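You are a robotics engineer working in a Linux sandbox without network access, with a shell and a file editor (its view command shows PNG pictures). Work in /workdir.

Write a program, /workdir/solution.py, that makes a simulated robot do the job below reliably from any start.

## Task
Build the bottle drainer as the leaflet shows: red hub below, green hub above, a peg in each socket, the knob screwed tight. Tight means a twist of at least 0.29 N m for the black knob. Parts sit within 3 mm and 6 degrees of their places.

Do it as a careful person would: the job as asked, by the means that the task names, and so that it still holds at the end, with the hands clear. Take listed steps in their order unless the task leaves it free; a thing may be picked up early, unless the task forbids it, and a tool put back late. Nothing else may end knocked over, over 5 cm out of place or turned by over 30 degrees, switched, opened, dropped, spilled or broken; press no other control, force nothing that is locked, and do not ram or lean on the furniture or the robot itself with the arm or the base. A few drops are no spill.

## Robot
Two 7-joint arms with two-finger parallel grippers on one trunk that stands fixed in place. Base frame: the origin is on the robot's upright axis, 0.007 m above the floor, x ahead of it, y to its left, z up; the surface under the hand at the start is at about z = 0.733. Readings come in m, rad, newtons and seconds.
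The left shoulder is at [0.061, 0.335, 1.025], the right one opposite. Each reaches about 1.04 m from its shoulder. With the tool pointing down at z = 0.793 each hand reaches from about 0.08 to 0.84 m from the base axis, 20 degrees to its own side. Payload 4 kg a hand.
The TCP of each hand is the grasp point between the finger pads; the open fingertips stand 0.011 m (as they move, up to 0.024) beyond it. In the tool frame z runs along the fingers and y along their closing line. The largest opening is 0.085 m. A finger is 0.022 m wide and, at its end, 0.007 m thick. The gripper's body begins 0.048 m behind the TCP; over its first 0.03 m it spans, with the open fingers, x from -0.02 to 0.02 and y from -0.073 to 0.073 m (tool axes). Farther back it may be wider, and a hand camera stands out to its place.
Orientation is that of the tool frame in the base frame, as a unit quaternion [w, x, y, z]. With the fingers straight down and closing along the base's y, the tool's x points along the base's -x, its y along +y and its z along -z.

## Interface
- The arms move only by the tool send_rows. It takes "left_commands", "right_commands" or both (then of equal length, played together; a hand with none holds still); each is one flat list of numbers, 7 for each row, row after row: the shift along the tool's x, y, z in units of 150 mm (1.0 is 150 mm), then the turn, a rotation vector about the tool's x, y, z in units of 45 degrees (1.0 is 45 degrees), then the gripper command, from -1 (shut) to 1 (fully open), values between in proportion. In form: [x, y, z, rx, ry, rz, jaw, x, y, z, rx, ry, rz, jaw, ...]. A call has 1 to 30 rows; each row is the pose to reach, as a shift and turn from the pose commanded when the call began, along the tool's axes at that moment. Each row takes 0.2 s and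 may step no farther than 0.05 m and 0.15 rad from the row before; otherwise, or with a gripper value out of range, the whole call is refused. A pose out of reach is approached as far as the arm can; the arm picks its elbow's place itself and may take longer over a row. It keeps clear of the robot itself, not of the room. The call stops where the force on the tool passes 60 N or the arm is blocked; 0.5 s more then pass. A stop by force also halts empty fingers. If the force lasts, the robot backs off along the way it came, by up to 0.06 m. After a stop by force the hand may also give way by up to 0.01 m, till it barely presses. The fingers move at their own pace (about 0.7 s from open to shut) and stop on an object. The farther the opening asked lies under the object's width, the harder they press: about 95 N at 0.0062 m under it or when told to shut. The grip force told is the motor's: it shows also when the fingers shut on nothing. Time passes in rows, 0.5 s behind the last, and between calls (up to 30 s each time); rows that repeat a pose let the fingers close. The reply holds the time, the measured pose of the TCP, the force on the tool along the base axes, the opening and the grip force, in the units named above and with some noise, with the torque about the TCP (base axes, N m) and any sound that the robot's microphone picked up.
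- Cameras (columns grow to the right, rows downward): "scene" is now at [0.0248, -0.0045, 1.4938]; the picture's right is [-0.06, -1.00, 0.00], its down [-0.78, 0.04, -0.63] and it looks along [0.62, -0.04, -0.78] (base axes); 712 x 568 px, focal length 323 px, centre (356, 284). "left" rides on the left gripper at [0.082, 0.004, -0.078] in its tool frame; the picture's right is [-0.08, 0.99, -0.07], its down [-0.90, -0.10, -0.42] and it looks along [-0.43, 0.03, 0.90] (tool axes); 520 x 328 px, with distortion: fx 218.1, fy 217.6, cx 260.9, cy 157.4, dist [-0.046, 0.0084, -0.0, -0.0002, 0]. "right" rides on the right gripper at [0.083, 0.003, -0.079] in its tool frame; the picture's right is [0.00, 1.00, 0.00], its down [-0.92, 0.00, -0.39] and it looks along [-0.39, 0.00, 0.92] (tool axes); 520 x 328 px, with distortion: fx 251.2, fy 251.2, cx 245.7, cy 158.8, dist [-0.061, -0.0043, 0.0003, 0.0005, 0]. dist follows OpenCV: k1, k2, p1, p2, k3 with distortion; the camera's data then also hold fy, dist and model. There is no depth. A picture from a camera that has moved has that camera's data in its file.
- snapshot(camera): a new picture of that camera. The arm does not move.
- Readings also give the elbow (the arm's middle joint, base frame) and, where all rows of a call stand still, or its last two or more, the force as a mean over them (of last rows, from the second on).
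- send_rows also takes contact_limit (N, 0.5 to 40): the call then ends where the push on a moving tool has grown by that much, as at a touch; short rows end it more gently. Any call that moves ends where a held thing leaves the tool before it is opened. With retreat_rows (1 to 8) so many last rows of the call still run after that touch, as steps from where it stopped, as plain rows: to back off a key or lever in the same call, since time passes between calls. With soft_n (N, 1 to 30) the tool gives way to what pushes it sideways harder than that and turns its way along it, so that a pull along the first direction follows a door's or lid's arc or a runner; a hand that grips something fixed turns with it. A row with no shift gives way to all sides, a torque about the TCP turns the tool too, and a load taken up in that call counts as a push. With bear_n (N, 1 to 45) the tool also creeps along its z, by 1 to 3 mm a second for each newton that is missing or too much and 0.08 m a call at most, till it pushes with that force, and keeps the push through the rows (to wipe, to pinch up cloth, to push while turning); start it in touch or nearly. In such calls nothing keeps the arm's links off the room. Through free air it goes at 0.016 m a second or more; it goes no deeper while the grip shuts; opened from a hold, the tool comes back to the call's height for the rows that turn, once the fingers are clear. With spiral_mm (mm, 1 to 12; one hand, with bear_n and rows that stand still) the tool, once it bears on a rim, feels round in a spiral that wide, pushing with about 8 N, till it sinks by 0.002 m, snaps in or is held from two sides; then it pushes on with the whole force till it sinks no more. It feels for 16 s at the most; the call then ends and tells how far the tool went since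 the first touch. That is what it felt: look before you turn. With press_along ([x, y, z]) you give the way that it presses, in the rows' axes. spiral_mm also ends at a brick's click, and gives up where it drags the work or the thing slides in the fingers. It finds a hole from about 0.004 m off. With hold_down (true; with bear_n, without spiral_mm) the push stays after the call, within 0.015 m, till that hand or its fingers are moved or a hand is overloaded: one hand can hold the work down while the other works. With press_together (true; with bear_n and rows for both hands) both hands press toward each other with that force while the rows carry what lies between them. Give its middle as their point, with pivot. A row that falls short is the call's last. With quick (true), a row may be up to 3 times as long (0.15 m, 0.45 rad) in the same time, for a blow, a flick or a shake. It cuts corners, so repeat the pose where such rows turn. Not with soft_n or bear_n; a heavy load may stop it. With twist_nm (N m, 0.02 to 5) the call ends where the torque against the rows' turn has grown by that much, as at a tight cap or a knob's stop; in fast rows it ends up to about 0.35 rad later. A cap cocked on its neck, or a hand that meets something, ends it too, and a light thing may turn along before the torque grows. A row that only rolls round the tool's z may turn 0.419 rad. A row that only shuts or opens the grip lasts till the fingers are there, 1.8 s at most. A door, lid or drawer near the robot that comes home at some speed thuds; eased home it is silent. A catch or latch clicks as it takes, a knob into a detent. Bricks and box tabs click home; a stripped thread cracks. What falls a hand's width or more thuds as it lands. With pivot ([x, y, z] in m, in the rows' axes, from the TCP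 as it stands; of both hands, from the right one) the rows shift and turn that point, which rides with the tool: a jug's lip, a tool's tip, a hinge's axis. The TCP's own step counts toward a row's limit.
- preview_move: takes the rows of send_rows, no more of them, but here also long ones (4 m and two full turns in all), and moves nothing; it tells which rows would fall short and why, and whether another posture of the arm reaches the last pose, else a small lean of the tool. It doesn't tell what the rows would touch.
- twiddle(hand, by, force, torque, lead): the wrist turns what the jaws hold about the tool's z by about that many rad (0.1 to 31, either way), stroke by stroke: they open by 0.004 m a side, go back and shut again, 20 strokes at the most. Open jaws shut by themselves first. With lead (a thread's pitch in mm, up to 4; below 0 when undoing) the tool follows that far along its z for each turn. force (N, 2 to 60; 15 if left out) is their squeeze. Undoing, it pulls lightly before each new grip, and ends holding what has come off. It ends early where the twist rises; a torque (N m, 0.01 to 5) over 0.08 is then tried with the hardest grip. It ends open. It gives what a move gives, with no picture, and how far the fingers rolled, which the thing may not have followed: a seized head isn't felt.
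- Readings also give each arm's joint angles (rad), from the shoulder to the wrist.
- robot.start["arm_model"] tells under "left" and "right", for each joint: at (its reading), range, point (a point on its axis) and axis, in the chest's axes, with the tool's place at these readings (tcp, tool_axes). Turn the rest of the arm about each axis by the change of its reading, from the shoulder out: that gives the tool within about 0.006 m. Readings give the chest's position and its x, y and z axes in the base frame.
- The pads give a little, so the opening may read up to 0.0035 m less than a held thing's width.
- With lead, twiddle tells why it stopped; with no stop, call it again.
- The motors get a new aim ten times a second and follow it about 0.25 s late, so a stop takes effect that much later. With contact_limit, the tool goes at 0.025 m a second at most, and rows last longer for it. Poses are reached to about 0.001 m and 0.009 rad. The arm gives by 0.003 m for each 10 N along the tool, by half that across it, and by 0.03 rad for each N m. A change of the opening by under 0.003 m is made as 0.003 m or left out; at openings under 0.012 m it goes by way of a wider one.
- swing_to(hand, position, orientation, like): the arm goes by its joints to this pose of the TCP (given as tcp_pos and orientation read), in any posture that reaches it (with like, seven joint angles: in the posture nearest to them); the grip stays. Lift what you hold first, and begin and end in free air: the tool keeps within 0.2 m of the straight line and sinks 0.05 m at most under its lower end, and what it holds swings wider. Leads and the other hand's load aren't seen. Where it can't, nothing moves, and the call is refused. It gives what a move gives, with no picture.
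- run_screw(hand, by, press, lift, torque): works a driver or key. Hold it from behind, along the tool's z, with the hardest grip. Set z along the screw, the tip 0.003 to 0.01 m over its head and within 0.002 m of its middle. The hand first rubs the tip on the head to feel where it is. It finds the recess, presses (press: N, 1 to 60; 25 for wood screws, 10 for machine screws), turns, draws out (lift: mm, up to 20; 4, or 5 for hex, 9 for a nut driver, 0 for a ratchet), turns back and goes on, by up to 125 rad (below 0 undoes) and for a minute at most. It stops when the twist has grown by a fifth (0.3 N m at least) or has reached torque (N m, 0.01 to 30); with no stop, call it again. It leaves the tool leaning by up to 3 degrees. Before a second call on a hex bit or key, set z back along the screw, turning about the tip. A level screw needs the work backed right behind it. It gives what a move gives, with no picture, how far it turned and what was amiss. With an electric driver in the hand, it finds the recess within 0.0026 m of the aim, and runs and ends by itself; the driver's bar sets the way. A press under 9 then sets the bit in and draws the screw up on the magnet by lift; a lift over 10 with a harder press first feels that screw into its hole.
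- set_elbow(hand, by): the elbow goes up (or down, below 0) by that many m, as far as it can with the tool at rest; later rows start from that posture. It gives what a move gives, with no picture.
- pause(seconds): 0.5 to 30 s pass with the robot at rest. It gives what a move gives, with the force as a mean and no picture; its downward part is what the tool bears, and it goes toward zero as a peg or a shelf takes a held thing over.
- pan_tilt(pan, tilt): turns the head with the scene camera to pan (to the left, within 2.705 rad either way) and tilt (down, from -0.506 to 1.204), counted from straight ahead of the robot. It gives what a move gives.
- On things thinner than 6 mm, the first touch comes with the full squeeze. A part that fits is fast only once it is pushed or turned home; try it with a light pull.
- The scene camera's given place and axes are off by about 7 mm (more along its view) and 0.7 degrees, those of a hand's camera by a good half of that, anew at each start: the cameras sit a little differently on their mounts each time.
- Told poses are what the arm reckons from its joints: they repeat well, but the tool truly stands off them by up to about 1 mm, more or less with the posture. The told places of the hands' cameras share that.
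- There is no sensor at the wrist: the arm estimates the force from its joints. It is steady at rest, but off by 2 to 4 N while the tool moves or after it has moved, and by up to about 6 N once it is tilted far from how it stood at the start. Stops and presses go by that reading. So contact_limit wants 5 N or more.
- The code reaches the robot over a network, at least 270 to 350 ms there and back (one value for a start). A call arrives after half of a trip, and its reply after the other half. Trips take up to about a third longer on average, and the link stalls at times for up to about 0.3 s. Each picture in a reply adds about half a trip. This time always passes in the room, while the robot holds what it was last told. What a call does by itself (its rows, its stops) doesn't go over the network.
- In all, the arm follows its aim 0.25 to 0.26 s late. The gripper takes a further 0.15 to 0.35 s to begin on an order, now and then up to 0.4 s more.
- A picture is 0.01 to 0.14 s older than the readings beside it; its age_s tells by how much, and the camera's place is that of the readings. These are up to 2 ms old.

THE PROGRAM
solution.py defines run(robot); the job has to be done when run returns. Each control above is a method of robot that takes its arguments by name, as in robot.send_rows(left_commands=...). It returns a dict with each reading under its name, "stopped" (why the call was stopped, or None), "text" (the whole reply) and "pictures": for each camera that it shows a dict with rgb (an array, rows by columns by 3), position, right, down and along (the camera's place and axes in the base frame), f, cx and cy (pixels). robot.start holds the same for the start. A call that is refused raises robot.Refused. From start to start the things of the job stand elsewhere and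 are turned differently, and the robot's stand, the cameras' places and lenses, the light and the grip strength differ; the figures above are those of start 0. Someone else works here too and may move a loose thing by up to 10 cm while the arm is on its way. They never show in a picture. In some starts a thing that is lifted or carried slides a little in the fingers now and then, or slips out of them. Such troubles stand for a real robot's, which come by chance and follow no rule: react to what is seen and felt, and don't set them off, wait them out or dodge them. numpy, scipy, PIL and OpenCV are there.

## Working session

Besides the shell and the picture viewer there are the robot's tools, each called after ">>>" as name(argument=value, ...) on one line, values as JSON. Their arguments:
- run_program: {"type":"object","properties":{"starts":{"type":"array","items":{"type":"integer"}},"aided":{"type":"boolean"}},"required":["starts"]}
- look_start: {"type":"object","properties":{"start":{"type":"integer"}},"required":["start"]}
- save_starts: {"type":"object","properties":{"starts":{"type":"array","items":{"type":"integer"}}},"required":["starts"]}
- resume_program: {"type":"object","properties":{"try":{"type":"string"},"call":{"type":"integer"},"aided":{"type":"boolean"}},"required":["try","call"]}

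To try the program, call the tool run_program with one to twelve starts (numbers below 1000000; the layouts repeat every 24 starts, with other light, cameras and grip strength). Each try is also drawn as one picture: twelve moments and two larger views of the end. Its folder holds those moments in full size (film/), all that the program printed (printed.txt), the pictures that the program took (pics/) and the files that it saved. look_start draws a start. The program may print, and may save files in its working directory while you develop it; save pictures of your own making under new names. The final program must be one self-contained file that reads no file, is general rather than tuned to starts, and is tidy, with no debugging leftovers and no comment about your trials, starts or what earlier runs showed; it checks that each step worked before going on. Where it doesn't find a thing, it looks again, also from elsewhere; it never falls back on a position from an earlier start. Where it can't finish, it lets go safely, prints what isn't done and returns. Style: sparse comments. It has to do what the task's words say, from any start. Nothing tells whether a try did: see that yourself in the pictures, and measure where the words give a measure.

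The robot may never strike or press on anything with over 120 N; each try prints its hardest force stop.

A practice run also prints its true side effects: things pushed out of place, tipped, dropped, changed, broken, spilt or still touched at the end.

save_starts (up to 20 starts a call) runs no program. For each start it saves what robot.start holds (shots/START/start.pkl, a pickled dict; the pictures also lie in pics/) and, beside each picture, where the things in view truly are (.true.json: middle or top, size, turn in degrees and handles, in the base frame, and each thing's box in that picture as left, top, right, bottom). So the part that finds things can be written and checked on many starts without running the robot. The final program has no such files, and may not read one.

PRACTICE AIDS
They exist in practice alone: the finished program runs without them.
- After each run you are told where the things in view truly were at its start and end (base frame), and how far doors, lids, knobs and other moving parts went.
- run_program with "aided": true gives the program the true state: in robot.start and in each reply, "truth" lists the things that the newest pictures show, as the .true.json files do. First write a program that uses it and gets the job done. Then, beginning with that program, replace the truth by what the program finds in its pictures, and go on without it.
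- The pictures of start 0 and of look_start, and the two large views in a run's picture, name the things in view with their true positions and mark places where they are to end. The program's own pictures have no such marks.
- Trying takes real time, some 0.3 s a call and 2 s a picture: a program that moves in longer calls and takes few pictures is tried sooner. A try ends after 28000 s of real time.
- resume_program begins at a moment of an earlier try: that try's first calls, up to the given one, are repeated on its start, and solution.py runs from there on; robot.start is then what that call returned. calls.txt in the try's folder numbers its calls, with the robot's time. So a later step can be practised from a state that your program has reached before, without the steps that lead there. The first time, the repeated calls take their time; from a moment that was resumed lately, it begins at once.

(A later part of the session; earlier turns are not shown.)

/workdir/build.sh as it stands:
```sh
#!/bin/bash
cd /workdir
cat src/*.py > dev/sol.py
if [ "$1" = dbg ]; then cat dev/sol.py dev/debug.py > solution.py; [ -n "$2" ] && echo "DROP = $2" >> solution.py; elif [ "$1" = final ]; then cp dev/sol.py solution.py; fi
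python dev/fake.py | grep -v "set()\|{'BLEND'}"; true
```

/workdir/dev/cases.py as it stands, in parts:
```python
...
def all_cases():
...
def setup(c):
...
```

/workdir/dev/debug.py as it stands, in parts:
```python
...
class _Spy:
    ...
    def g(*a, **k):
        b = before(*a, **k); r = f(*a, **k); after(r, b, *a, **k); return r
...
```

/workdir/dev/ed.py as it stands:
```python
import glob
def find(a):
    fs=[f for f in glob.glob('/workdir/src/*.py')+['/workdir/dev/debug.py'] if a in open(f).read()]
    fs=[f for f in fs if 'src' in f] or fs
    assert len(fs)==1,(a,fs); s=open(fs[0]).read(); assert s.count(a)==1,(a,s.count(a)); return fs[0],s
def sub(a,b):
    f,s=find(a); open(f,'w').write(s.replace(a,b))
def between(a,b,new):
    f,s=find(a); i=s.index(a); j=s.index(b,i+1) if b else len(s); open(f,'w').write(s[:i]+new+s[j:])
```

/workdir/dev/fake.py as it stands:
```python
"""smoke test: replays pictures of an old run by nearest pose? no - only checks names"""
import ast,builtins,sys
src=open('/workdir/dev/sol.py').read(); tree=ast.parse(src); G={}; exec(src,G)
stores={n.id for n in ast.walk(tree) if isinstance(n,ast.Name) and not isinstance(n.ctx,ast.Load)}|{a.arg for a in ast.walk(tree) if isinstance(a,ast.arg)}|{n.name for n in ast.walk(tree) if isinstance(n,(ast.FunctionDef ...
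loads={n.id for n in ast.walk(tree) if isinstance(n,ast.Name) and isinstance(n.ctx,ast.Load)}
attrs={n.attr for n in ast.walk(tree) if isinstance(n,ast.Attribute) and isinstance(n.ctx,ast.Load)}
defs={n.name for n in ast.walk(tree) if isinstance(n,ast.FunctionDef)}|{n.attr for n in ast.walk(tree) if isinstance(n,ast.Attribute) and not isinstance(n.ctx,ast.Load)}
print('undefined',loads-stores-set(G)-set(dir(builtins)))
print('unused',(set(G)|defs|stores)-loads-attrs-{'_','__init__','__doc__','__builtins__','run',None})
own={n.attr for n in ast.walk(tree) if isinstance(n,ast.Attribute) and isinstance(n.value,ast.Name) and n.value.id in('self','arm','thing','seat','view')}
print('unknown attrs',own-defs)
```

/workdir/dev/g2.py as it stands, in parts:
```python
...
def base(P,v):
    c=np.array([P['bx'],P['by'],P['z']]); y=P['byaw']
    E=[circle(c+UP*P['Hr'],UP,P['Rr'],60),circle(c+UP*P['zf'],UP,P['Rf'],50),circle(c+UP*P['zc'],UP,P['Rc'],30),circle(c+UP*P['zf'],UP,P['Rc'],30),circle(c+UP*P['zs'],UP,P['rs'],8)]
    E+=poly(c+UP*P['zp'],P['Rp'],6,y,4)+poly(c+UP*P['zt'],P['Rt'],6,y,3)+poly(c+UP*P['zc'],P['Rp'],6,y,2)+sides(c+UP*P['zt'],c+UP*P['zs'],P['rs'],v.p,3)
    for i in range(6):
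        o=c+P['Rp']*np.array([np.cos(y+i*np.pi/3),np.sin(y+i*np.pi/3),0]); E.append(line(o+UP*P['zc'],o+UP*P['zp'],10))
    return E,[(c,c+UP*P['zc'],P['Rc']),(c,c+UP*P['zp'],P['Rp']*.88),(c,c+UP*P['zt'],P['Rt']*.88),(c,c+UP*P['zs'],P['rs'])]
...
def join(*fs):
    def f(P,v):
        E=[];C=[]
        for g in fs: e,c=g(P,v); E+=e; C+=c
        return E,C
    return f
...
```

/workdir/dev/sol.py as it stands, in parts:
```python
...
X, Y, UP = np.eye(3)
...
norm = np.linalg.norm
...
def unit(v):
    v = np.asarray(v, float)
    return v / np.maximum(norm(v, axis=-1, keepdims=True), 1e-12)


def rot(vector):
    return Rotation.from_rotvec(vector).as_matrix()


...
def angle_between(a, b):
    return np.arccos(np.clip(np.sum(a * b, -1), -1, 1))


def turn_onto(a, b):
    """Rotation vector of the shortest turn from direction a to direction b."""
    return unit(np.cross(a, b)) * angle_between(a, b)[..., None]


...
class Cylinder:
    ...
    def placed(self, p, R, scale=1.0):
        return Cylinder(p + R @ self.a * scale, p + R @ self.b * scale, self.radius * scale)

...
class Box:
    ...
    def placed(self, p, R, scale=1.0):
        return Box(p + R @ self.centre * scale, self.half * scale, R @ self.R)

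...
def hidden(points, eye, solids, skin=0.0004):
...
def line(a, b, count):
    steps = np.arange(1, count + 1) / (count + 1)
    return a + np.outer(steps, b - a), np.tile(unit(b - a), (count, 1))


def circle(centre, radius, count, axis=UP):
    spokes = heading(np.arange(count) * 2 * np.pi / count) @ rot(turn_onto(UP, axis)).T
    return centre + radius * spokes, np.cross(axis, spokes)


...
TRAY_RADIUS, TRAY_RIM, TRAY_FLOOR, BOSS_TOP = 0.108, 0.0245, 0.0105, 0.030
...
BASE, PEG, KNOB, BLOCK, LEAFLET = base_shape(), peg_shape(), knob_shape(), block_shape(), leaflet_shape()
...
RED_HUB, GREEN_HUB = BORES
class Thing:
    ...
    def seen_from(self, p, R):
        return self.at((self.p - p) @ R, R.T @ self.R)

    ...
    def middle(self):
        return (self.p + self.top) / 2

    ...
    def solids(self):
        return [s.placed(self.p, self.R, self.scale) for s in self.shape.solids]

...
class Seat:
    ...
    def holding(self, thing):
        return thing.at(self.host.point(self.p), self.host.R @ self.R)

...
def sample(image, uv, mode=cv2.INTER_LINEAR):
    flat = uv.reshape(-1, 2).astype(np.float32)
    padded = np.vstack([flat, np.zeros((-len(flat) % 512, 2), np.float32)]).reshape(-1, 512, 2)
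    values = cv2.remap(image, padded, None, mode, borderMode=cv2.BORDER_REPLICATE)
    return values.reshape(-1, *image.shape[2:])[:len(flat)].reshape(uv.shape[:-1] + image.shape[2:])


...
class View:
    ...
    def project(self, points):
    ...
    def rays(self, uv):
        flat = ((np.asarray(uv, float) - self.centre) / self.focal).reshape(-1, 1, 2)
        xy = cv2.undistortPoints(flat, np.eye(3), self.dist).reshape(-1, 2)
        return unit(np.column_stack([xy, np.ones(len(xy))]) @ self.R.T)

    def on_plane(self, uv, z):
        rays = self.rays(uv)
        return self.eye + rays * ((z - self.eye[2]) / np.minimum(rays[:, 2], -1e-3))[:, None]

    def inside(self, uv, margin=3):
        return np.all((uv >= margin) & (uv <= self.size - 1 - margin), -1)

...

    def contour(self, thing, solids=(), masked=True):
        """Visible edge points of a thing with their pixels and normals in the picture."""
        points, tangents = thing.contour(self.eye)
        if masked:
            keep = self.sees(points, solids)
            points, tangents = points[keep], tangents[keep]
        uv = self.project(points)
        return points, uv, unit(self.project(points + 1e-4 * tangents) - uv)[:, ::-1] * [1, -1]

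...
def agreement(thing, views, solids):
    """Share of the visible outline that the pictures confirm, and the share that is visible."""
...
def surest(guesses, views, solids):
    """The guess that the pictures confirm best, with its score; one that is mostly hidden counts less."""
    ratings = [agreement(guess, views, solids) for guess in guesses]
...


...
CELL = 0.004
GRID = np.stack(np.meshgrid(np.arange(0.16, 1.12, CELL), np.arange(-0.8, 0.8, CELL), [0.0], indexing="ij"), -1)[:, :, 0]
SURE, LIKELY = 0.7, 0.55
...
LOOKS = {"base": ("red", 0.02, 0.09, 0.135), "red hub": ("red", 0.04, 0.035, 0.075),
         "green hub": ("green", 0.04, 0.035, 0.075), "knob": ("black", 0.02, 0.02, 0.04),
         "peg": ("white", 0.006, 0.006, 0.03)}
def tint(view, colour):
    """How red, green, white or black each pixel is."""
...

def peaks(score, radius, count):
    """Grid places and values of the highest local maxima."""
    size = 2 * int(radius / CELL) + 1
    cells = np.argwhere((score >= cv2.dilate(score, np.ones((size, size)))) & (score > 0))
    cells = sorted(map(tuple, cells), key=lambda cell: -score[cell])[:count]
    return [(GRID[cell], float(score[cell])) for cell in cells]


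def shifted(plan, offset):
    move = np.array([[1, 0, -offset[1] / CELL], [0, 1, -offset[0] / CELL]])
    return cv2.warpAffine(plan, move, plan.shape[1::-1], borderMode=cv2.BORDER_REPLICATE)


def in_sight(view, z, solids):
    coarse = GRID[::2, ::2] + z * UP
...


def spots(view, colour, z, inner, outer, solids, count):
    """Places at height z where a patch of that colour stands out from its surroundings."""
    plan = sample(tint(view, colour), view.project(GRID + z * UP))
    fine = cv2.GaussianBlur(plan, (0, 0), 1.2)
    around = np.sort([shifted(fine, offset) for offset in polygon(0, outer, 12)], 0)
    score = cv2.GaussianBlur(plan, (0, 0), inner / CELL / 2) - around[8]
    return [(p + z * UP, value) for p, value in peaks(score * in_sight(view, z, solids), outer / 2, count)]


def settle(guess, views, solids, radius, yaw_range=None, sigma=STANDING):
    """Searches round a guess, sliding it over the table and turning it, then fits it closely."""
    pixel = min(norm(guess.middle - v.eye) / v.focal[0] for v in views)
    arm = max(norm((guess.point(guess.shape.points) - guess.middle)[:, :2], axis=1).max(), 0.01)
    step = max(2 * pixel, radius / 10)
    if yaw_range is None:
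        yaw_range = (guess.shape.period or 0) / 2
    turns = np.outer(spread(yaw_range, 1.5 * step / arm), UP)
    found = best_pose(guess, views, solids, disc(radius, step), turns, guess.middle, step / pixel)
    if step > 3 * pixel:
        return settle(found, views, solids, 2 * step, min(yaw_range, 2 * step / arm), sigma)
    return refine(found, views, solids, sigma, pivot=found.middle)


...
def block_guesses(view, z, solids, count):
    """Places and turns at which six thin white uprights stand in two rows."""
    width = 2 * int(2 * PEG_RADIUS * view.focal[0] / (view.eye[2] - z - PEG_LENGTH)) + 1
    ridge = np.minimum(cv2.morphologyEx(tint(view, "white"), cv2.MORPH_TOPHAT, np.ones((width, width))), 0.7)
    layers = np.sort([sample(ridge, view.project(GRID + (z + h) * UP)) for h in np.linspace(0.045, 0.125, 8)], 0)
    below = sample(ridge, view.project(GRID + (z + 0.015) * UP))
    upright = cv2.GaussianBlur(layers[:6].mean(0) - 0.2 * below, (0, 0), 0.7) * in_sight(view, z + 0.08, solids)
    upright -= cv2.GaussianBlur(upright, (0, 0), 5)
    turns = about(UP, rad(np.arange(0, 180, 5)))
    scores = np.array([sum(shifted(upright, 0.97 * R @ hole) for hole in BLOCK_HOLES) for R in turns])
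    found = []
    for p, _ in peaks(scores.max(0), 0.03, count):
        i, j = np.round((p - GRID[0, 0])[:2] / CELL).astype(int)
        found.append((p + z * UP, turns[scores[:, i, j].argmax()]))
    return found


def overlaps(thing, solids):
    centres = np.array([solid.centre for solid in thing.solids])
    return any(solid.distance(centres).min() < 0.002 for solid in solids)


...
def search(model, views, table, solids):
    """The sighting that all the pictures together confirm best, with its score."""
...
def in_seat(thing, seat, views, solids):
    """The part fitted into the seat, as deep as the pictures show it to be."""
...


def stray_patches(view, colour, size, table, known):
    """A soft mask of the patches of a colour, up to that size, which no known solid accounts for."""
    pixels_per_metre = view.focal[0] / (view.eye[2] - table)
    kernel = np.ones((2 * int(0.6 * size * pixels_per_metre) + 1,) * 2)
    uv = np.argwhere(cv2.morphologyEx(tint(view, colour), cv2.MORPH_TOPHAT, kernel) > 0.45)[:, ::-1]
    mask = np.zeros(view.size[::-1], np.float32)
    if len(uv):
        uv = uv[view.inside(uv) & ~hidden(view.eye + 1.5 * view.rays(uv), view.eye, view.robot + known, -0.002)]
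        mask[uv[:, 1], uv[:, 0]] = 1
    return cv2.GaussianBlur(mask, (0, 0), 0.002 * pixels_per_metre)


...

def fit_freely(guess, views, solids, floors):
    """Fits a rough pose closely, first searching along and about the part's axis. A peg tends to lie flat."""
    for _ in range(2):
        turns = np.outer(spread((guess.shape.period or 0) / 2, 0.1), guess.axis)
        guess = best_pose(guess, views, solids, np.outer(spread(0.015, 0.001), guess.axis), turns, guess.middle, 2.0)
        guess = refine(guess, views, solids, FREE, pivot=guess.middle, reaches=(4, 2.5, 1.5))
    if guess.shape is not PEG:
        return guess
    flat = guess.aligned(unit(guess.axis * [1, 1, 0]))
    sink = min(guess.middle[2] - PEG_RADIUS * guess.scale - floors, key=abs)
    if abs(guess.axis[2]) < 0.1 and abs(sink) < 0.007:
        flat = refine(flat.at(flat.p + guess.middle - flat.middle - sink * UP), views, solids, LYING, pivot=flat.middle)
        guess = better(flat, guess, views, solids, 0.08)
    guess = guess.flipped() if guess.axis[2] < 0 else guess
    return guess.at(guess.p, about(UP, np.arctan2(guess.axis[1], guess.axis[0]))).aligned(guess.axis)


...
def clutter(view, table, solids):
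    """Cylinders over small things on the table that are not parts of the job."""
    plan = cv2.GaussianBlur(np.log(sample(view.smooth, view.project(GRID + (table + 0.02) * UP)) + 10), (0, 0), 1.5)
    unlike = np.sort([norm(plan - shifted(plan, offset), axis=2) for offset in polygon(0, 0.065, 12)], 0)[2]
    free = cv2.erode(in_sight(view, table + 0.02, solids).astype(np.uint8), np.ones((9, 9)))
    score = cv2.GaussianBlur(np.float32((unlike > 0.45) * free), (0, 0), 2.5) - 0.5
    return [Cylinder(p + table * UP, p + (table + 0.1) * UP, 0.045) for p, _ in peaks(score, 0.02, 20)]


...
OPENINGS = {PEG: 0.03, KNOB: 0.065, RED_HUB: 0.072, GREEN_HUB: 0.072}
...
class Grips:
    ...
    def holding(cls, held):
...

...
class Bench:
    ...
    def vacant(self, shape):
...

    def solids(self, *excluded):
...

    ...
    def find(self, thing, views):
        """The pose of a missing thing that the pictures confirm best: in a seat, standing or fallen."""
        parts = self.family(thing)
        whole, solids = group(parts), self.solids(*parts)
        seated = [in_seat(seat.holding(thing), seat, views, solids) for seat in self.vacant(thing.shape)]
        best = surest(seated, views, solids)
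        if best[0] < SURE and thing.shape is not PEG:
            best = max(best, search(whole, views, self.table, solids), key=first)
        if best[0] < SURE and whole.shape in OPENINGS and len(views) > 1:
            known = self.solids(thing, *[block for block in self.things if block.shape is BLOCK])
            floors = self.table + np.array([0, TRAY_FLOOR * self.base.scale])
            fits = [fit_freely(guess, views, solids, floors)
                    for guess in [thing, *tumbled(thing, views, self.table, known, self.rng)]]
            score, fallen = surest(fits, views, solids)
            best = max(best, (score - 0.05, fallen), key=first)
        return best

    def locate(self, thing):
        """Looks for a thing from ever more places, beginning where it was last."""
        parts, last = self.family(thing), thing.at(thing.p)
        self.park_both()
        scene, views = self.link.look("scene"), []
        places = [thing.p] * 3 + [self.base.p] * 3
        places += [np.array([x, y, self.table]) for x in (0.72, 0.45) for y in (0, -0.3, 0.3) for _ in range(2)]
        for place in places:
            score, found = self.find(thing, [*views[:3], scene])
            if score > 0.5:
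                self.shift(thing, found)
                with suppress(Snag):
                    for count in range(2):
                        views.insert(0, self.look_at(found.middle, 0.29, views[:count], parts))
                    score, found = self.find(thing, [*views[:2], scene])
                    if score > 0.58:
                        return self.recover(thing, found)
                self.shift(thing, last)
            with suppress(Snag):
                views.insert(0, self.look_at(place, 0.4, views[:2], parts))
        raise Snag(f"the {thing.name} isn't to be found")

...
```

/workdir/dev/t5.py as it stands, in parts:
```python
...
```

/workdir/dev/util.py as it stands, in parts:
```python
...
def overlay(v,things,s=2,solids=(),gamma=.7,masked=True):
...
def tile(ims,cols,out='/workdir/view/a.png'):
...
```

View /workdir/view/a.png

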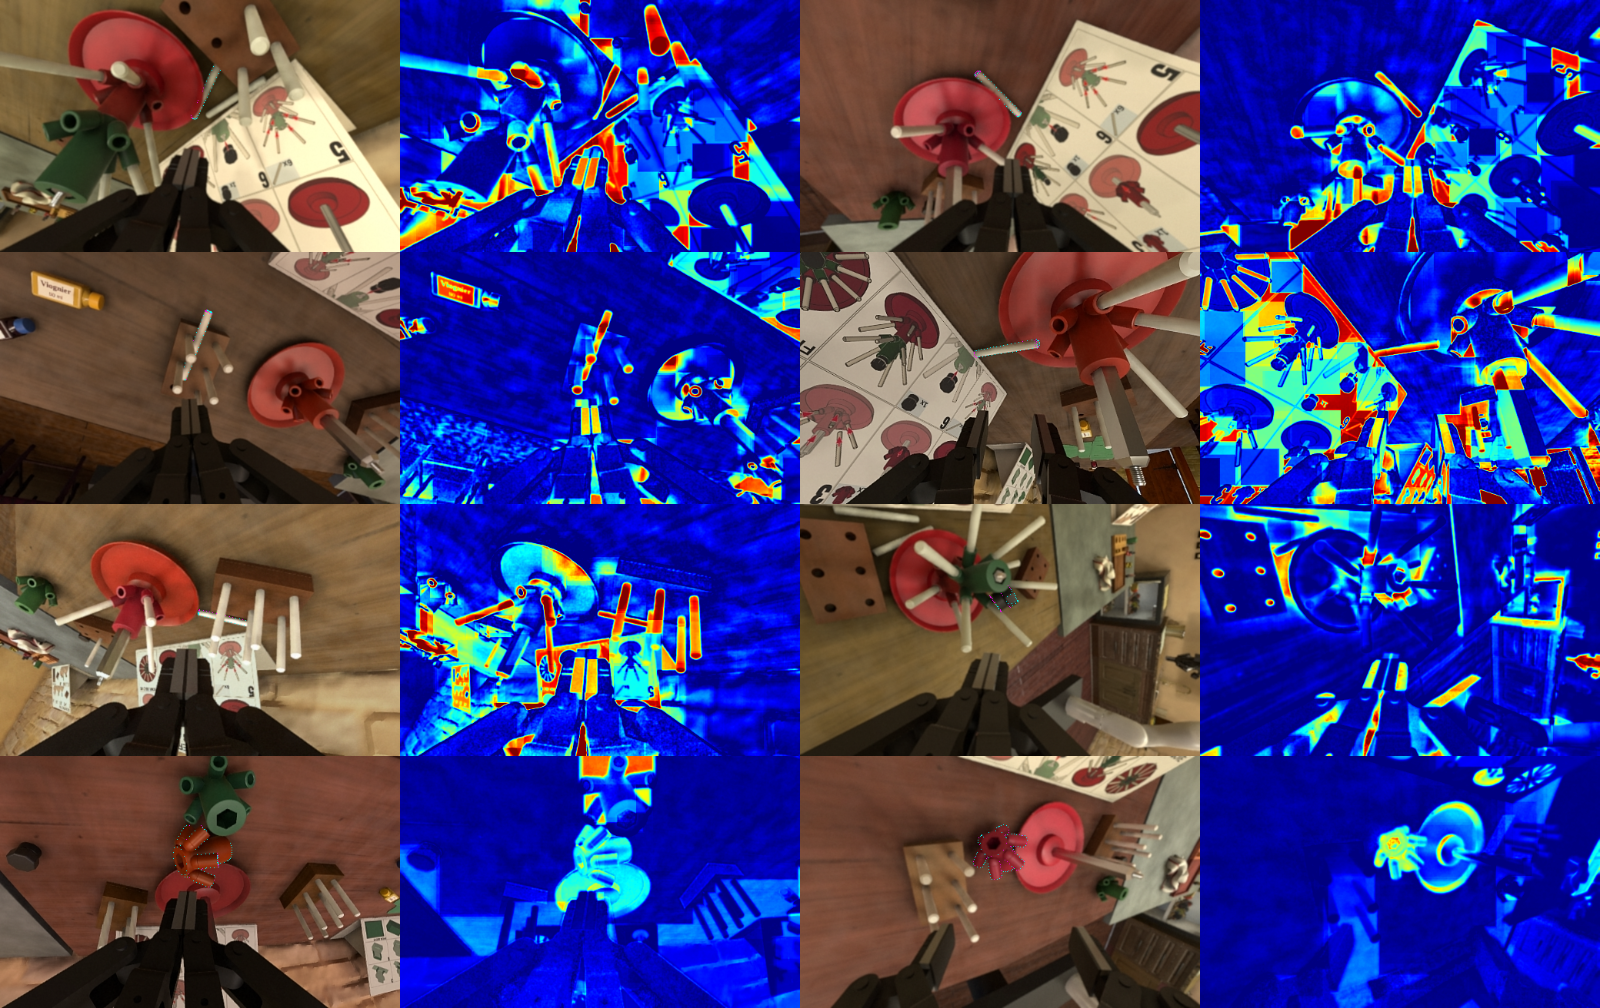

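```bash
cd /workdir/dev && grep -n "def stray_patches" ../src/*.py && cat > e1.py <<'E'
from ed import *
between('def stray_patches','def fit_freely','''class Traces:
    """Where pictures speak for a missing part (patches of its colour that nothing known accounts for) or against it."""

    def __init__(self, model, views, table, solids, alike):
        self.views, self.table, self.model = views, table, model.seen_from(model.middle, model.R)
        self.body = np.vstack([line(rod.a, rod.b, 12)[0] + np.tile(circle(0, rod.radius - CELL, 4, rod.axis)[0], (3, 1))
                               for rod in self.model.solids])
        colour, _, _, size = LOOKS[model.name]
        self.maps = []
        for view in views:
            kernel = np.ones((2 * int(0.6 * size * view.focal[0] / (view.eye[2] - table)) + 1,) * 2)
            vote = np.minimum(cv2.morphologyEx(tint(view, colour), cv2.MORPH_TOPHAT, kernel) / 0.4 - 1, 1)
            vote[np.where(vote > 0, view.covered(alike), view.covered(solids))] = 0
            self.maps.append(cv2.GaussianBlur(vote, (0, 0), 1))

    def votes(self, points):
        total = sum(sample(votes, view.project(points)) for votes, view in zip(self.maps, self.views))
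        return np.where(points[..., 2] > self.table, total, -1)

    def merit(self, middle, R):
        return self.votes(middle[..., None, :] + self.body @ np.swapaxes(R, -1, -2)).mean(-1)

    def guesses(self, rng, count=600):
        """Poses in any attitude that the pictures speak for together, found by random trial."""
        layers = np.vstack([GRID.reshape(-1, 3) + (self.table + z) * UP for z in np.arange(0.006, 0.2, 0.006)])
        odds = np.maximum(self.votes(layers), 0.01).astype(float) ** 4 / (layers[:, 2] - self.table + 0.01)
        P, R = rng.choice(layers, 10 * count, p=odds / odds.sum()), rot(rng.normal(size=(10 * count, 3)) * 3)
        R[::2] = rot(turn_onto(R[::2, :, 2], unit(R[::2, :, 2] * [1, 1, 0]))) @ R[::2]
        best = np.argsort(-self.merit(P, R))[:count]
        P, R, merit = P[best], R[best], self.merit(P[best], R[best])
        for stride in np.geomspace(1, 0.05, 40):
            shifts, turns, slides = rng.normal(size=(3, count, 3)) * rng.random((3, count, 1)) * stride
            tried_P, tried_R = P + 0.01 * shifts + 0.04 * slides[:, :1] * R[:, :, 2], rot(0.8 * turns) @ R
            tried = self.merit(tried_P, tried_R)
            gain = tried > merit
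            P[gain], R[gain], merit[gain] = tried_P[gain], tried_R[gain], tried[gain]
        guesses = []
        while len(guesses) < 16 and merit.max() > 0.2:
            i = merit.argmax()
            guesses.append(self.model.placed(P[i], R[i]))
            merit[(norm(P - P[i], axis=1) < 0.015) & (angle_between(R[:, :, 2], R[i, :, 2]) < 0.3)] = 0
        return guesses


''')
sub('''    def contour(self, thing, solids=(), masked=True):''','''    def covered(self, solids):
        """A mask of the pixels that show the robot or one of the solids, and of the picture's border."""
        uv = np.stack(np.meshgrid(*(np.arange(0.5, side, 2) for side in self.size)), -1)
        far = self.eye + 1.5 * self.rays(uv)
        mask = hidden(far, self.eye, self.robot + solids, -0.002).reshape(uv.shape[:2]) | ~self.inside(uv, 5)
        return cv2.resize(mask.astype(np.uint8), self.rgb.shape[1::-1], interpolation=cv2.INTER_NEAREST) > 0

    def contour(self, thing, solids=(), masked=True):''')
between('''        seated = [in_seat(seat.holding''','''    def locate''','''        if whole.shape not in OPENINGS:
            return search(whole, views, self.table, solids)
        alike = [solid for solid in solids if thing.shape is RED_HUB or solid.centre[2] > self.table + 0.03]
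        traces = Traces(thing, views, self.table, solids, alike)
        fits = [in_seat(seat.holding(thing), seat, views, solids) for seat in self.vacant(thing.shape)]
        best = surest(fits, views, solids) if thing.shape is not PEG else (0, None)
        if thing.shape is not PEG:
            best = max(best, search(thing, views, self.table, solids), key=first)
        if best[0] < SURE:
            floors = self.table + np.array([0, TRAY_FLOOR * self.base.scale])
            fits += [fit_freely(guess, views, solids, floors) for guess in [thing, *traces.guesses(self.rng)]]
            least = 0.5 if thing.shape is PEG else 0
            score, fallen = surest([fit for fit in fits if traces.merit(fit.middle, fit.R) > least], views, solids)
            best = max(best, (score - 0.05, fallen), key=first)
        return best

''')
E
python e1.py; ../build.sh; time OMP_NUM_THREADS=1 python t5.py 0 2 3 4 6 10 11 13 15 17 20 21 23 26 29 30 31 34 35 36 41
```

```text
../src/40_search.py:136:def stray_patches(view, colour, size, table, known):
unused {'on_plane'}
 0 108 peg    0.50?23a  0.68 3    0.64 3    0.42?91a  | 0.72 1    20s
 2 108 peg    0.38      0.41      0.30      0.30      16s
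 3 108 peg    0.29?570a 0.74 3    0.69 3    0.68 1    | 0.72 1    22s
 4 108 peg    0.44?95a  0.44?94a  0.30?95a  0.32?110a | 0.31?1146a 20s
 6 108 knob   0.41?205a 0.23?211a 0.51!220a 0.24?214a | 0.28?219a 25s
10 108 knob   0.67 2    0.67 1    0.65 0    0.67 0    | 0.64 0    23s
11 109 peg    0.75 3    0.68 2    0.40?35a  0.68 1    | 0.70 2    21s
13 109 peg    0.79 5    0.73 2    0.41?1007 0.77 2    | 0.75 2    21s
15 109 peg    0.67 2    0.66 2    0.56 3    0.55 5    | 0.71 1    21s
17 110 red hu 0.51 1    0.48 2    0.51 0    0.55 1    | 0.58 0    43s
20 110 peg    0.51!472a 0.51!751a 0.52 1    0.31?188a | 0.61 1    21s
21 110 peg    0.68!290a 0.47?359a 0.66 2    0.65 2    | 0.76 1    22s
23 110 peg    0.74 1    0.69 1    0.65!340a 0.66!339a | 0.73 1    20s
26 110 knob   0.64 2a   0.58 2a   0.58 2a   0.66 1a   | 0.61 3a   21s
29 111 peg    0.58!214a 0.37?224a 0.39?227a 0.55!621a | 0.32?222a 17s
30 111 peg    0.49?227a 0.41?222a 0.70 2    0.66 1    | 0.74 1    15s
31 111 peg    0.62 3    0.67 2    0.64 2    0.63 2    | 0.69 1    16s
34 111 peg    0.50!1134a 0.66 1    0.67 1    0.70 1    | 0.65 1    15s
35 111 peg    0.57!637a 0.59!764a 0.62 2    0.66 2    | 0.65 0    14s
36 111 peg    0.76 3    0.76 2    0.70 2    0.77 2    | 0.77 1    16s
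41 113 red hu 0.29 3a   0.45 4    0.64 0    0.24 5a   | 0.65 0    36s
real	4m2.876s
user	7m4.108s
sys	0m29.582s
```

```bash
cd /workdir/dev && cat > t7.py <<'E'
from cases import *
C=all_cases()
for a in sys.argv[1:]:
    k,m=map(int,a.split(':')); c=C[k]; job,t,views,f=setup(c); n=len(views)-c['close']
    V=(views[1:m+1][::-1][:3] if m>0 else views[n:][::-1])+views[:1]; solids=job.solids(t)
    alike=[s for s in solids if t.shape is RED_HUB or s.centre[2]>job.table+.03]
    t0=time.time(); T=Traces(t,V,job.table,solids,alike); t1=time.time(); G=T.guesses(job.rng); t2=time.time()
    F=[fit_freely(g,V,solids,job.table+np.array([0,.01])) for g in G]; t3=time.time()
    pv=[round(float(sample(mp,v.project(f.middle+T.body@f.R.T)).mean()),2) for mp,v in zip(T.maps,V)]
    print(a,'true merit %.2f'%T.merit(f.middle,f.R),pv,'ag %.2f %.2f'%agreement(f,V,solids),'t %.1f %.1f %.1f'%(t1-t0,t2-t1,t3-t2))
    print('   ',' | '.join('%.2f>%.2f %.2f e%d'%(T.merit(g.middle,g.R),T.merit(h.middle,h.R),surest([h],V,solids)[0],1e3*norm(h.middle-f.middle)) for g,h in list(zip(G,F))[:7]))
E
python t7.py 4:3 4:0 11:3 13:3 29:3 29:0 20:2 21:1 35:2 6:0 6:3 41:5 0:5
```

```text
4:3 true merit 1.20 [0.17, 0.88, 0.11, 0.04] ag 0.42 2.16 t 2.2 1.2 1.0
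    2.85>2.51 0.26 e100 | 2.85>2.51 0.25 e101 | 2.74>2.47 0.27 e111 | 2.70>2.52 0.28 e111 | 2.69>2.37 0.15 e108 | 2.69>2.07 0.14 e117 | 2.69>2.58 0.27 e99
4:0 true merit 1.61 [0.66, 0.91, 0.04] ag 0.57 1.64 t 1.4 0.9 0.7
    2.07>1.41 0.22 e95 | 2.04>1.75 0.36 e114 | 2.00>1.86 0.24 e111 | 1.98>1.66 0.32 e102 | 1.97>1.51 0.23 e92 | 1.95>1.27 0.31 e1148 | 1.95>1.74 0.35 e1149
11:3 true merit 2.18 [0.52, 0.55, 0.57, 0.54] ag 0.58 3.46 t 1.6 1.0 0.8
    3.19>2.44 0.43 e30 | 3.16>2.49 0.41 e33 | 2.87>2.79 0.32 e34 | 2.86>2.59 0.25 e459 | 2.86>2.68 0.27 e503 | 2.85>2.72 0.21 e502 | 2.85>2.77 0.45 e36
13:3 true merit 2.59 [0.59, 0.52, 0.58, 0.89] ag 0.70 2.60 t 1.5 1.0 0.8
    2.96>2.90 0.24 e994 | 2.96>2.94 0.27 e1001 | 2.94>2.86 0.27 e1002 | 2.93>2.66 0.36 e1023 | 2.92>2.81 0.39 e1003 | 2.90>2.73 0.42 e1014 | 2.90>2.74 0.26 e1013
29:3 true merit 1.57 [0.57, 0.36, 0.43, 0.2] ag 0.61 3.18 t 1.5 0.9 0.7
    2.84>2.14 0.37 e240 | 2.84>2.57 0.36 e226 | 2.72>2.66 0.27 e218 | 2.59>2.01 0.28 e244 | 2.46>2.30 0.21 e208 | 2.45>1.95 0.37 e225 | 2.44>1.95 0.24 e236
29:0 true merit 1.74 [0.64, 0.91, 0.2] ag 0.73 2.40 t 1.3 0.8 0.5
    2.54>2.05 0.30 e241 | 2.53>2.16 0.34 e238 | 2.51>1.99 0.37 e206 | 2.43>2.17 0.34 e207 | 2.27>2.13 0.33 e206 | 2.26>1.97 0.29 e201 | 2.00>1.99 0.08 e483
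20:2 true merit 1.23 [0.15, 0.93, 0.16] ag 0.52 2.19 t 1.2 0.8 0.5
    1.99>1.97 0.51 e618 | 1.99>1.97 0.51 e621 | 1.99>1.96 0.50 e607 | 1.99>1.97 0.51 e614 | 1.98>1.93 0.42 e656 | 1.98>1.98 0.43 e620 | 1.98>1.94 0.44 e648
21:1 true merit 0.89 [0.0, 0.89] ag 0.83 0.69 t 0.9 0.6 0.4
    1.20>1.17 0.73 e289 | 1.19>1.17 0.73 e289 | 1.15>1.04 0.58 e286 | 1.15>1.10 0.28 e398 | 1.00>0.87 0.21 e520 | 1.00>1.00 0.73 e298 | 1.00>0.24 0.39 e442
35:2 true merit 1.97 [0.98, 0.99, -0.0] ag 0.58 2.00 t 1.1 0.6 0.5
    1.98>1.98 0.34 e796 | 1.97>1.78 0.36 e766 | 1.96>1.53 0.35 e690 | 1.95>1.88 0.26 e682 | 1.95>1.78 0.44 e759 | 1.94>1.91 0.31 e737 | 1.94>1.90 0.32 e743
6:0 true merit 0.45 [0.39, 0.06, 0.0] ag 0.57 2.64 t 1.2 0.8 1.3
    1.76>1.32 0.14 e207 | 1.75>1.27 0.10 e188 | 1.74>1.21 0.21 e205 | 1.73>0.77 0.21 e215 | 1.73>1.48 0.20 e196 | 1.72>1.52 0.20 e206 | 1.72>1.21 0.21 e208
6:3 true merit -0.06 [-0.23, -0.0, 0.17, 0.0] ag 0.60 3.52 t 1.4 0.9 1.9
    2.14>1.59 0.28 e207 | 2.13>1.48 0.25 e203 | 2.12>1.60 0.14 e207 | 2.11>1.80 0.12 e200 | 2.11>1.91 0.27 e215 | 2.11>1.37 0.18 e194 | 2.11>1.64 0.28 e205
41:5 true merit 0.64 [0.1, 0.3, 0.19, 0.05] ag 0.66 2.77 t 1.8 1.0 4.0
    0.96>0.73 0.25 e8 | 0.96>0.79 0.20 e16 | 0.91>0.60 0.22 e18 | 0.91>0.63 0.23 e7 | 0.87>0.36 0.22 e9 | 0.82>0.73 0.20 e10 | 0.80>0.65 0.23 e22
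0:5 true merit 0.84 [0.31, 0.29, 0.19, 0.05] ag 0.51 2.04 t 1.4 0.9 0.7
    1.37>1.04 0.43 e91 | 1.37>1.35 0.43 e470 | 1.19>1.08 0.25 e106 | 1.18>1.05 0.24 e434 | 1.15>0.92 0.39 e445 | 1.13>1.09 0.22 e447 | 1.10>0.62 0.26 e185
```

```bash
cd /workdir/dev && cat > e1.py <<'E'
from ed import *
between('class Traces','def fit_freely','''class Traces:
    """Where pictures speak for a missing part (patches of its colour that nothing known accounts for) or against it."""

    def __init__(self, model, views, table, solids):
        self.views, self.table, self.model = views, table, model.seen_from(model.middle, model.R)
        rods = self.model.bulk
        self.centres, self.axes = np.hstack([line(rod.a, rod.b, 12 if rod is rods[0] else 2) for rod in rods])
        self.radii = np.concatenate([[[rod.radius]] * (12 if rod is rods[0] else 2) for rod in rods])
        colour, _, _, size = LOOKS[model.name]
        alike = [solid for solid in solids if colour == "red" or solid.centre[2] > table + 0.03]
        self.maps = []
        for view in views:
            kernel = np.ones((2 * int(0.6 * size * view.focal[0] / (view.eye[2] - table)) + 1,) * 2)
            vote = np.minimum(cv2.morphologyEx(tint(view, colour), cv2.MORPH_TOPHAT, kernel) / 0.35 - 1, 1.5)
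            vote[np.where(vote > 0, view.covered(alike), view.covered(solids))] = 0
            self.maps.append(cv2.GaussianBlur(vote, (0, 0), 0.7))

    def merit(self, middle, R):
        """How much more the part's outline holds of those patches than its surroundings do."""
        back = np.swapaxes(R, -1, -2)
        centres, axes, total = middle[..., None, :] + self.centres @ back, self.axes @ back, 0
        for votes, view in zip(self.maps, self.views):
            sides = np.multiply.outer([-0.5, 0.5, -1.7, 1.7], unit(np.cross(axes, centres - view.eye)) * self.radii)
            found = sample(votes, view.project(centres + sides))
            total += found[:2].mean(0) - np.maximum(found[2:], 0).mean(0)
        return np.where(centres[..., 2] > self.table, total, -1).mean(-1)

    def guesses(self, rng, count=500):
        """Poses in any attitude that the pictures speak for together, found by random trial."""
        heights = np.arange(0.006, 0.2, 0.006)
        layers = GRID + (self.table + heights)[:, None, None, None] * UP
        odds = sum(sample(votes, view.project(layers)) for votes, view in zip(self.maps, self.views))
        odds = odds / (1 + 5 * heights[:, None, None]) * rng.uniform(0.9, 1, GRID.shape[:2])
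        seeds = [layers[odds[:, i, j].argmax(), i, j] for i, j in peak_cells(odds.max(0), 0.012, count // 3)]
        if not seeds:
            return []
        P, R = np.resize(seeds, (count, 3)), rot(rng.normal(size=(12 * count, 3)) * 3)
        R[::2] = rot(turn_onto(R[::2, :, 2], unit(R[::2, :, 2] * [1, 1, 0]))) @ R[::2]
        R = R.reshape(count, -1, 3, 3)
        R = R[np.arange(count), self.merit(P[:, None], R).argmax(1)]
        merit = self.merit(P, R)
        for stride in np.geomspace(1, 0.08, 40):
            shifts, turns, slides = rng.normal(size=(3, count, 3)) * rng.random((3, count, 1)) * stride
            tried_P, tried_R = P + 0.008 * shifts + 0.04 * slides[:, :1] * R[:, :, 2], rot(0.8 * turns) @ R
            tried = self.merit(tried_P, tried_R)
            gain = tried > merit
            P[gain], R[gain], merit[gain] = tried_P[gain], tried_R[gain], tried[gain]
        guesses = []
        while len(guesses) < 24 and merit.max() > 0.2:
            i = merit.argmax()
            guesses.append(self.model.placed(P[i], R[i]))
            merit[(norm(P - P[i], axis=1) < 0.02) & (angle_between(R[:, :, 2], R[i, :, 2]) < 0.4)] = 0
        return guesses


''')
between('def peaks(','def shifted','''def peak_cells(score, radius, count):
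    """The grid cells of the highest local maxima."""
    size = 2 * int(radius / CELL) + 1
    cells = np.argwhere((score >= cv2.dilate(score, np.ones((size, size)))) & (score > 0))
    return sorted(map(tuple, cells), key=lambda cell: -score[cell])[:count]


''')
between('''    score = cv2.GaussianBlur(plan, (0, 0), inner / CELL / 2)''','def settle','''    score = (cv2.GaussianBlur(plan, (0, 0), inner / CELL / 2) - around[8]) * in_sight(view, z, solids)
    return [(GRID[cell] + z * UP, float(score[cell])) for cell in peak_cells(score, outer / 2, count)]


''')
between('''    found = []
    for p, _ in peaks(scores''','def overlaps','''    return [(GRID[i, j] + z * UP, turns[scores[:, i, j].argmax()]) for i, j in peak_cells(scores.max(0), 0.03, count)]


''')
sub('''    return [Cylinder(p + table * UP, p + (table + 0.1) * UP, 0.045) for p, _ in peaks(score, 0.02, 20)]''','''    feet = [GRID[cell] + table * UP for cell in peak_cells(score, 0.02, 20)]
    return [Cylinder(foot, foot + 0.1 * UP, 0.045) for foot in feet]''')
between('    def on_plane','    def inside','')
sub('''        alike = [solid for solid in solids if thing.shape is RED_HUB or solid.centre[2] > self.table + 0.03]
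        traces = Traces(thing, views, self.table, solids, alike)''','''        traces = Traces(thing, views, self.table, solids)''')
E
python e1.py; ../build.sh; sed -i 's/,solids,alike)/,solids)/; s/^    pv=.*/    pv=""/' t7.py; python t7.py 4:3 4:0 11:3 13:3 29:3 29:0 20:2 21:1 35:2 6:0 41:5 0:5
```

```text
4:3 true merit 1.57  ag 0.42 2.16 t 2.7 1.6 1.8
    2.40>2.03 0.36 e122 | 2.16>2.20 0.44 e96 | 2.16>2.12 0.46 e96 | 2.16>1.96 0.40 e119 | 2.10>1.43 0.17 e154 | 2.02>1.63 0.21 e138 | 1.93>1.40 0.26 e142
4:0 true merit 2.42  ag 0.57 1.64 t 1.5 1.0 1.4
    2.69>2.49 0.70 e48 | 2.66>2.50 0.72 e47 | 2.49>2.42 0.56 e0 | 1.87>1.22 0.39 e1009 | 1.86>2.08 0.39 e96 | 1.85>2.00 0.48 e98 | 1.82>1.94 0.33 e949
11:3 true merit 2.43  ag 0.58 3.46 t 1.9 1.4 1.4
    2.93>2.82 0.71 e2 | 1.92>1.82 0.32 e34 | 1.81>1.86 0.54 e10 | 1.79>1.77 0.36 e525 | 1.76>1.91 0.43 e38 | 1.65>1.83 0.34 e56 | 1.60>1.45 0.29 e517
13:3 true merit 3.59  ag 0.70 2.60 t 2.2 1.4 1.7
    3.91>3.77 0.73 e1 | 3.71>3.77 0.73 e1 | 3.05>3.77 0.73 e1 | 2.76>3.38 0.54 e17 | 2.32>2.14 0.52 e925 | 2.14>2.09 0.52 e924 | 2.13>1.93 0.38 e948
29:3 true merit 2.20  ag 0.61 3.18 t 1.9 1.3 1.3
    2.56>2.48 0.61 e503 | 2.52>2.48 0.59 e451 | 2.51>2.46 0.60 e501 | 2.48>2.21 0.58 e505 | 2.26>2.16 0.64 e443 | 2.20>2.56 0.59 e515 | 2.20>2.32 0.67 e1
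29:0 true merit 2.48  ag 0.73 2.40 t 1.6 1.3 1.1
    2.62>2.48 0.65 e482 | 2.51>2.48 0.73 e0 | 2.49>2.38 0.60 e505 | 2.44>2.36 0.55 e470 | 2.42>2.29 0.63 e470 | 2.40>2.47 0.65 e482 | 2.27>2.20 0.60 e515
20:2 true merit 1.42  ag 0.52 2.19 t 1.6 1.3 0.9
    2.26>2.29 0.54 e568 | 2.14>1.48 0.43 e531 | 2.09>0.91 0.37 e655 | 2.07>2.30 0.52 e568 | 2.01>1.75 0.53 e518 | 1.80>0.91 0.37 e654 | 1.74>1.59 0.51 e620
21:1 true merit 1.26  ag 0.83 0.69 t 1.2 0.9 0.8
    1.63>1.62 0.73 e289 | 1.43>1.62 0.74 e288 | 1.35>1.32 0.82 e5 | 1.33>1.35 0.68 e5 | 1.31>1.29 0.58 e373 | 1.30>1.06 0.62 e1082 | 1.29>1.05 0.60 e1092
35:2 true merit 2.65  ag 0.58 2.00 t 1.5 1.1 1.2
    2.75>2.75 0.64 e1 | 2.22>2.76 0.65 e1 | 2.09>1.61 0.56 e518 | 2.08>2.07 0.58 e670 | 2.08>2.10 0.55 e697 | 2.06>2.05 0.56 e729 | 2.04>1.98 0.53 e742
6:0 true merit 0.58  ag 0.57 2.64 t 1.4 1.1 2.2
    2.90>0.44 0.24 e187 | 2.64>2.15 0.19 e201 | 2.29>2.12 0.25 e214 | 2.25>1.75 0.21 e197 | 2.25>1.37 0.24 e498 | 2.14>0.72 0.30 e774 | 2.10>1.76 0.22 e188
41:5 true merit 0.86  ag 0.66 2.77 t 2.3 1.5 7.2
    1.14>0.57 0.32 e5 | 0.83>0.85 0.65 e0 | 0.70>0.45 0.22 e7 | 0.70>0.39 0.25 e19 | 0.69>0.61 0.25 e15 | 0.62>0.50 0.20 e118 | 0.58>0.13 0.25 e25
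0:5 true merit 1.06  ag 0.51 2.04 t 1.9 1.6 1.4
    1.70>0.23 0.17 e173 | 1.38>1.00 0.43 e870 | 1.28>1.31 0.30 e474 | 1.28>1.26 0.43 e473 | 1.22>1.02 0.11 e183 | 1.21>0.94 0.67 e5 | 1.21>1.08 0.40 e86
```

```bash
cd /workdir/dev && cat > t8.py <<'E'
from cases import *
C=all_cases(); ims=[]
for a in sys.argv[1:]:
    k,m=map(int,a.split(':')); c=C[k]; job,t,views,f=setup(c); n=len(views)-c['close']
    V=(views[1:m+1][::-1][:3] if m>0 else views[n:][::-1])+views[:1]; solids=job.solids(t)
    T=Traces(t,V,job.table,solids); F=[fit_freely(g,V,solids,job.table+np.array([0,.01])) for g in T.guesses(job.rng)]
    s,g=surest([h for h in F if f is None or norm(h.middle-f.middle)>.03],V,solids); print(a,s,g.p,g.top)
    ims+=[cv2.resize(overlay(v,[g],2,solids,1.),(440,277),interpolation=cv2.INTER_AREA) for v in V[-3:]]
tile(ims,3)
E
python t8.py 29:0 20:2 35:2
```

```text
29:0 0.66308594 [0.887  0.5686 0.8559] [0.7819 0.5124 0.895 ]
20:2 0.591472 [0.4048 0.7789 0.8227] [0.4516 0.6745 0.8464]
35:2 0.5842549 [0.8565 0.8666 0.8665] [0.8099 0.7526 0.8905]
```

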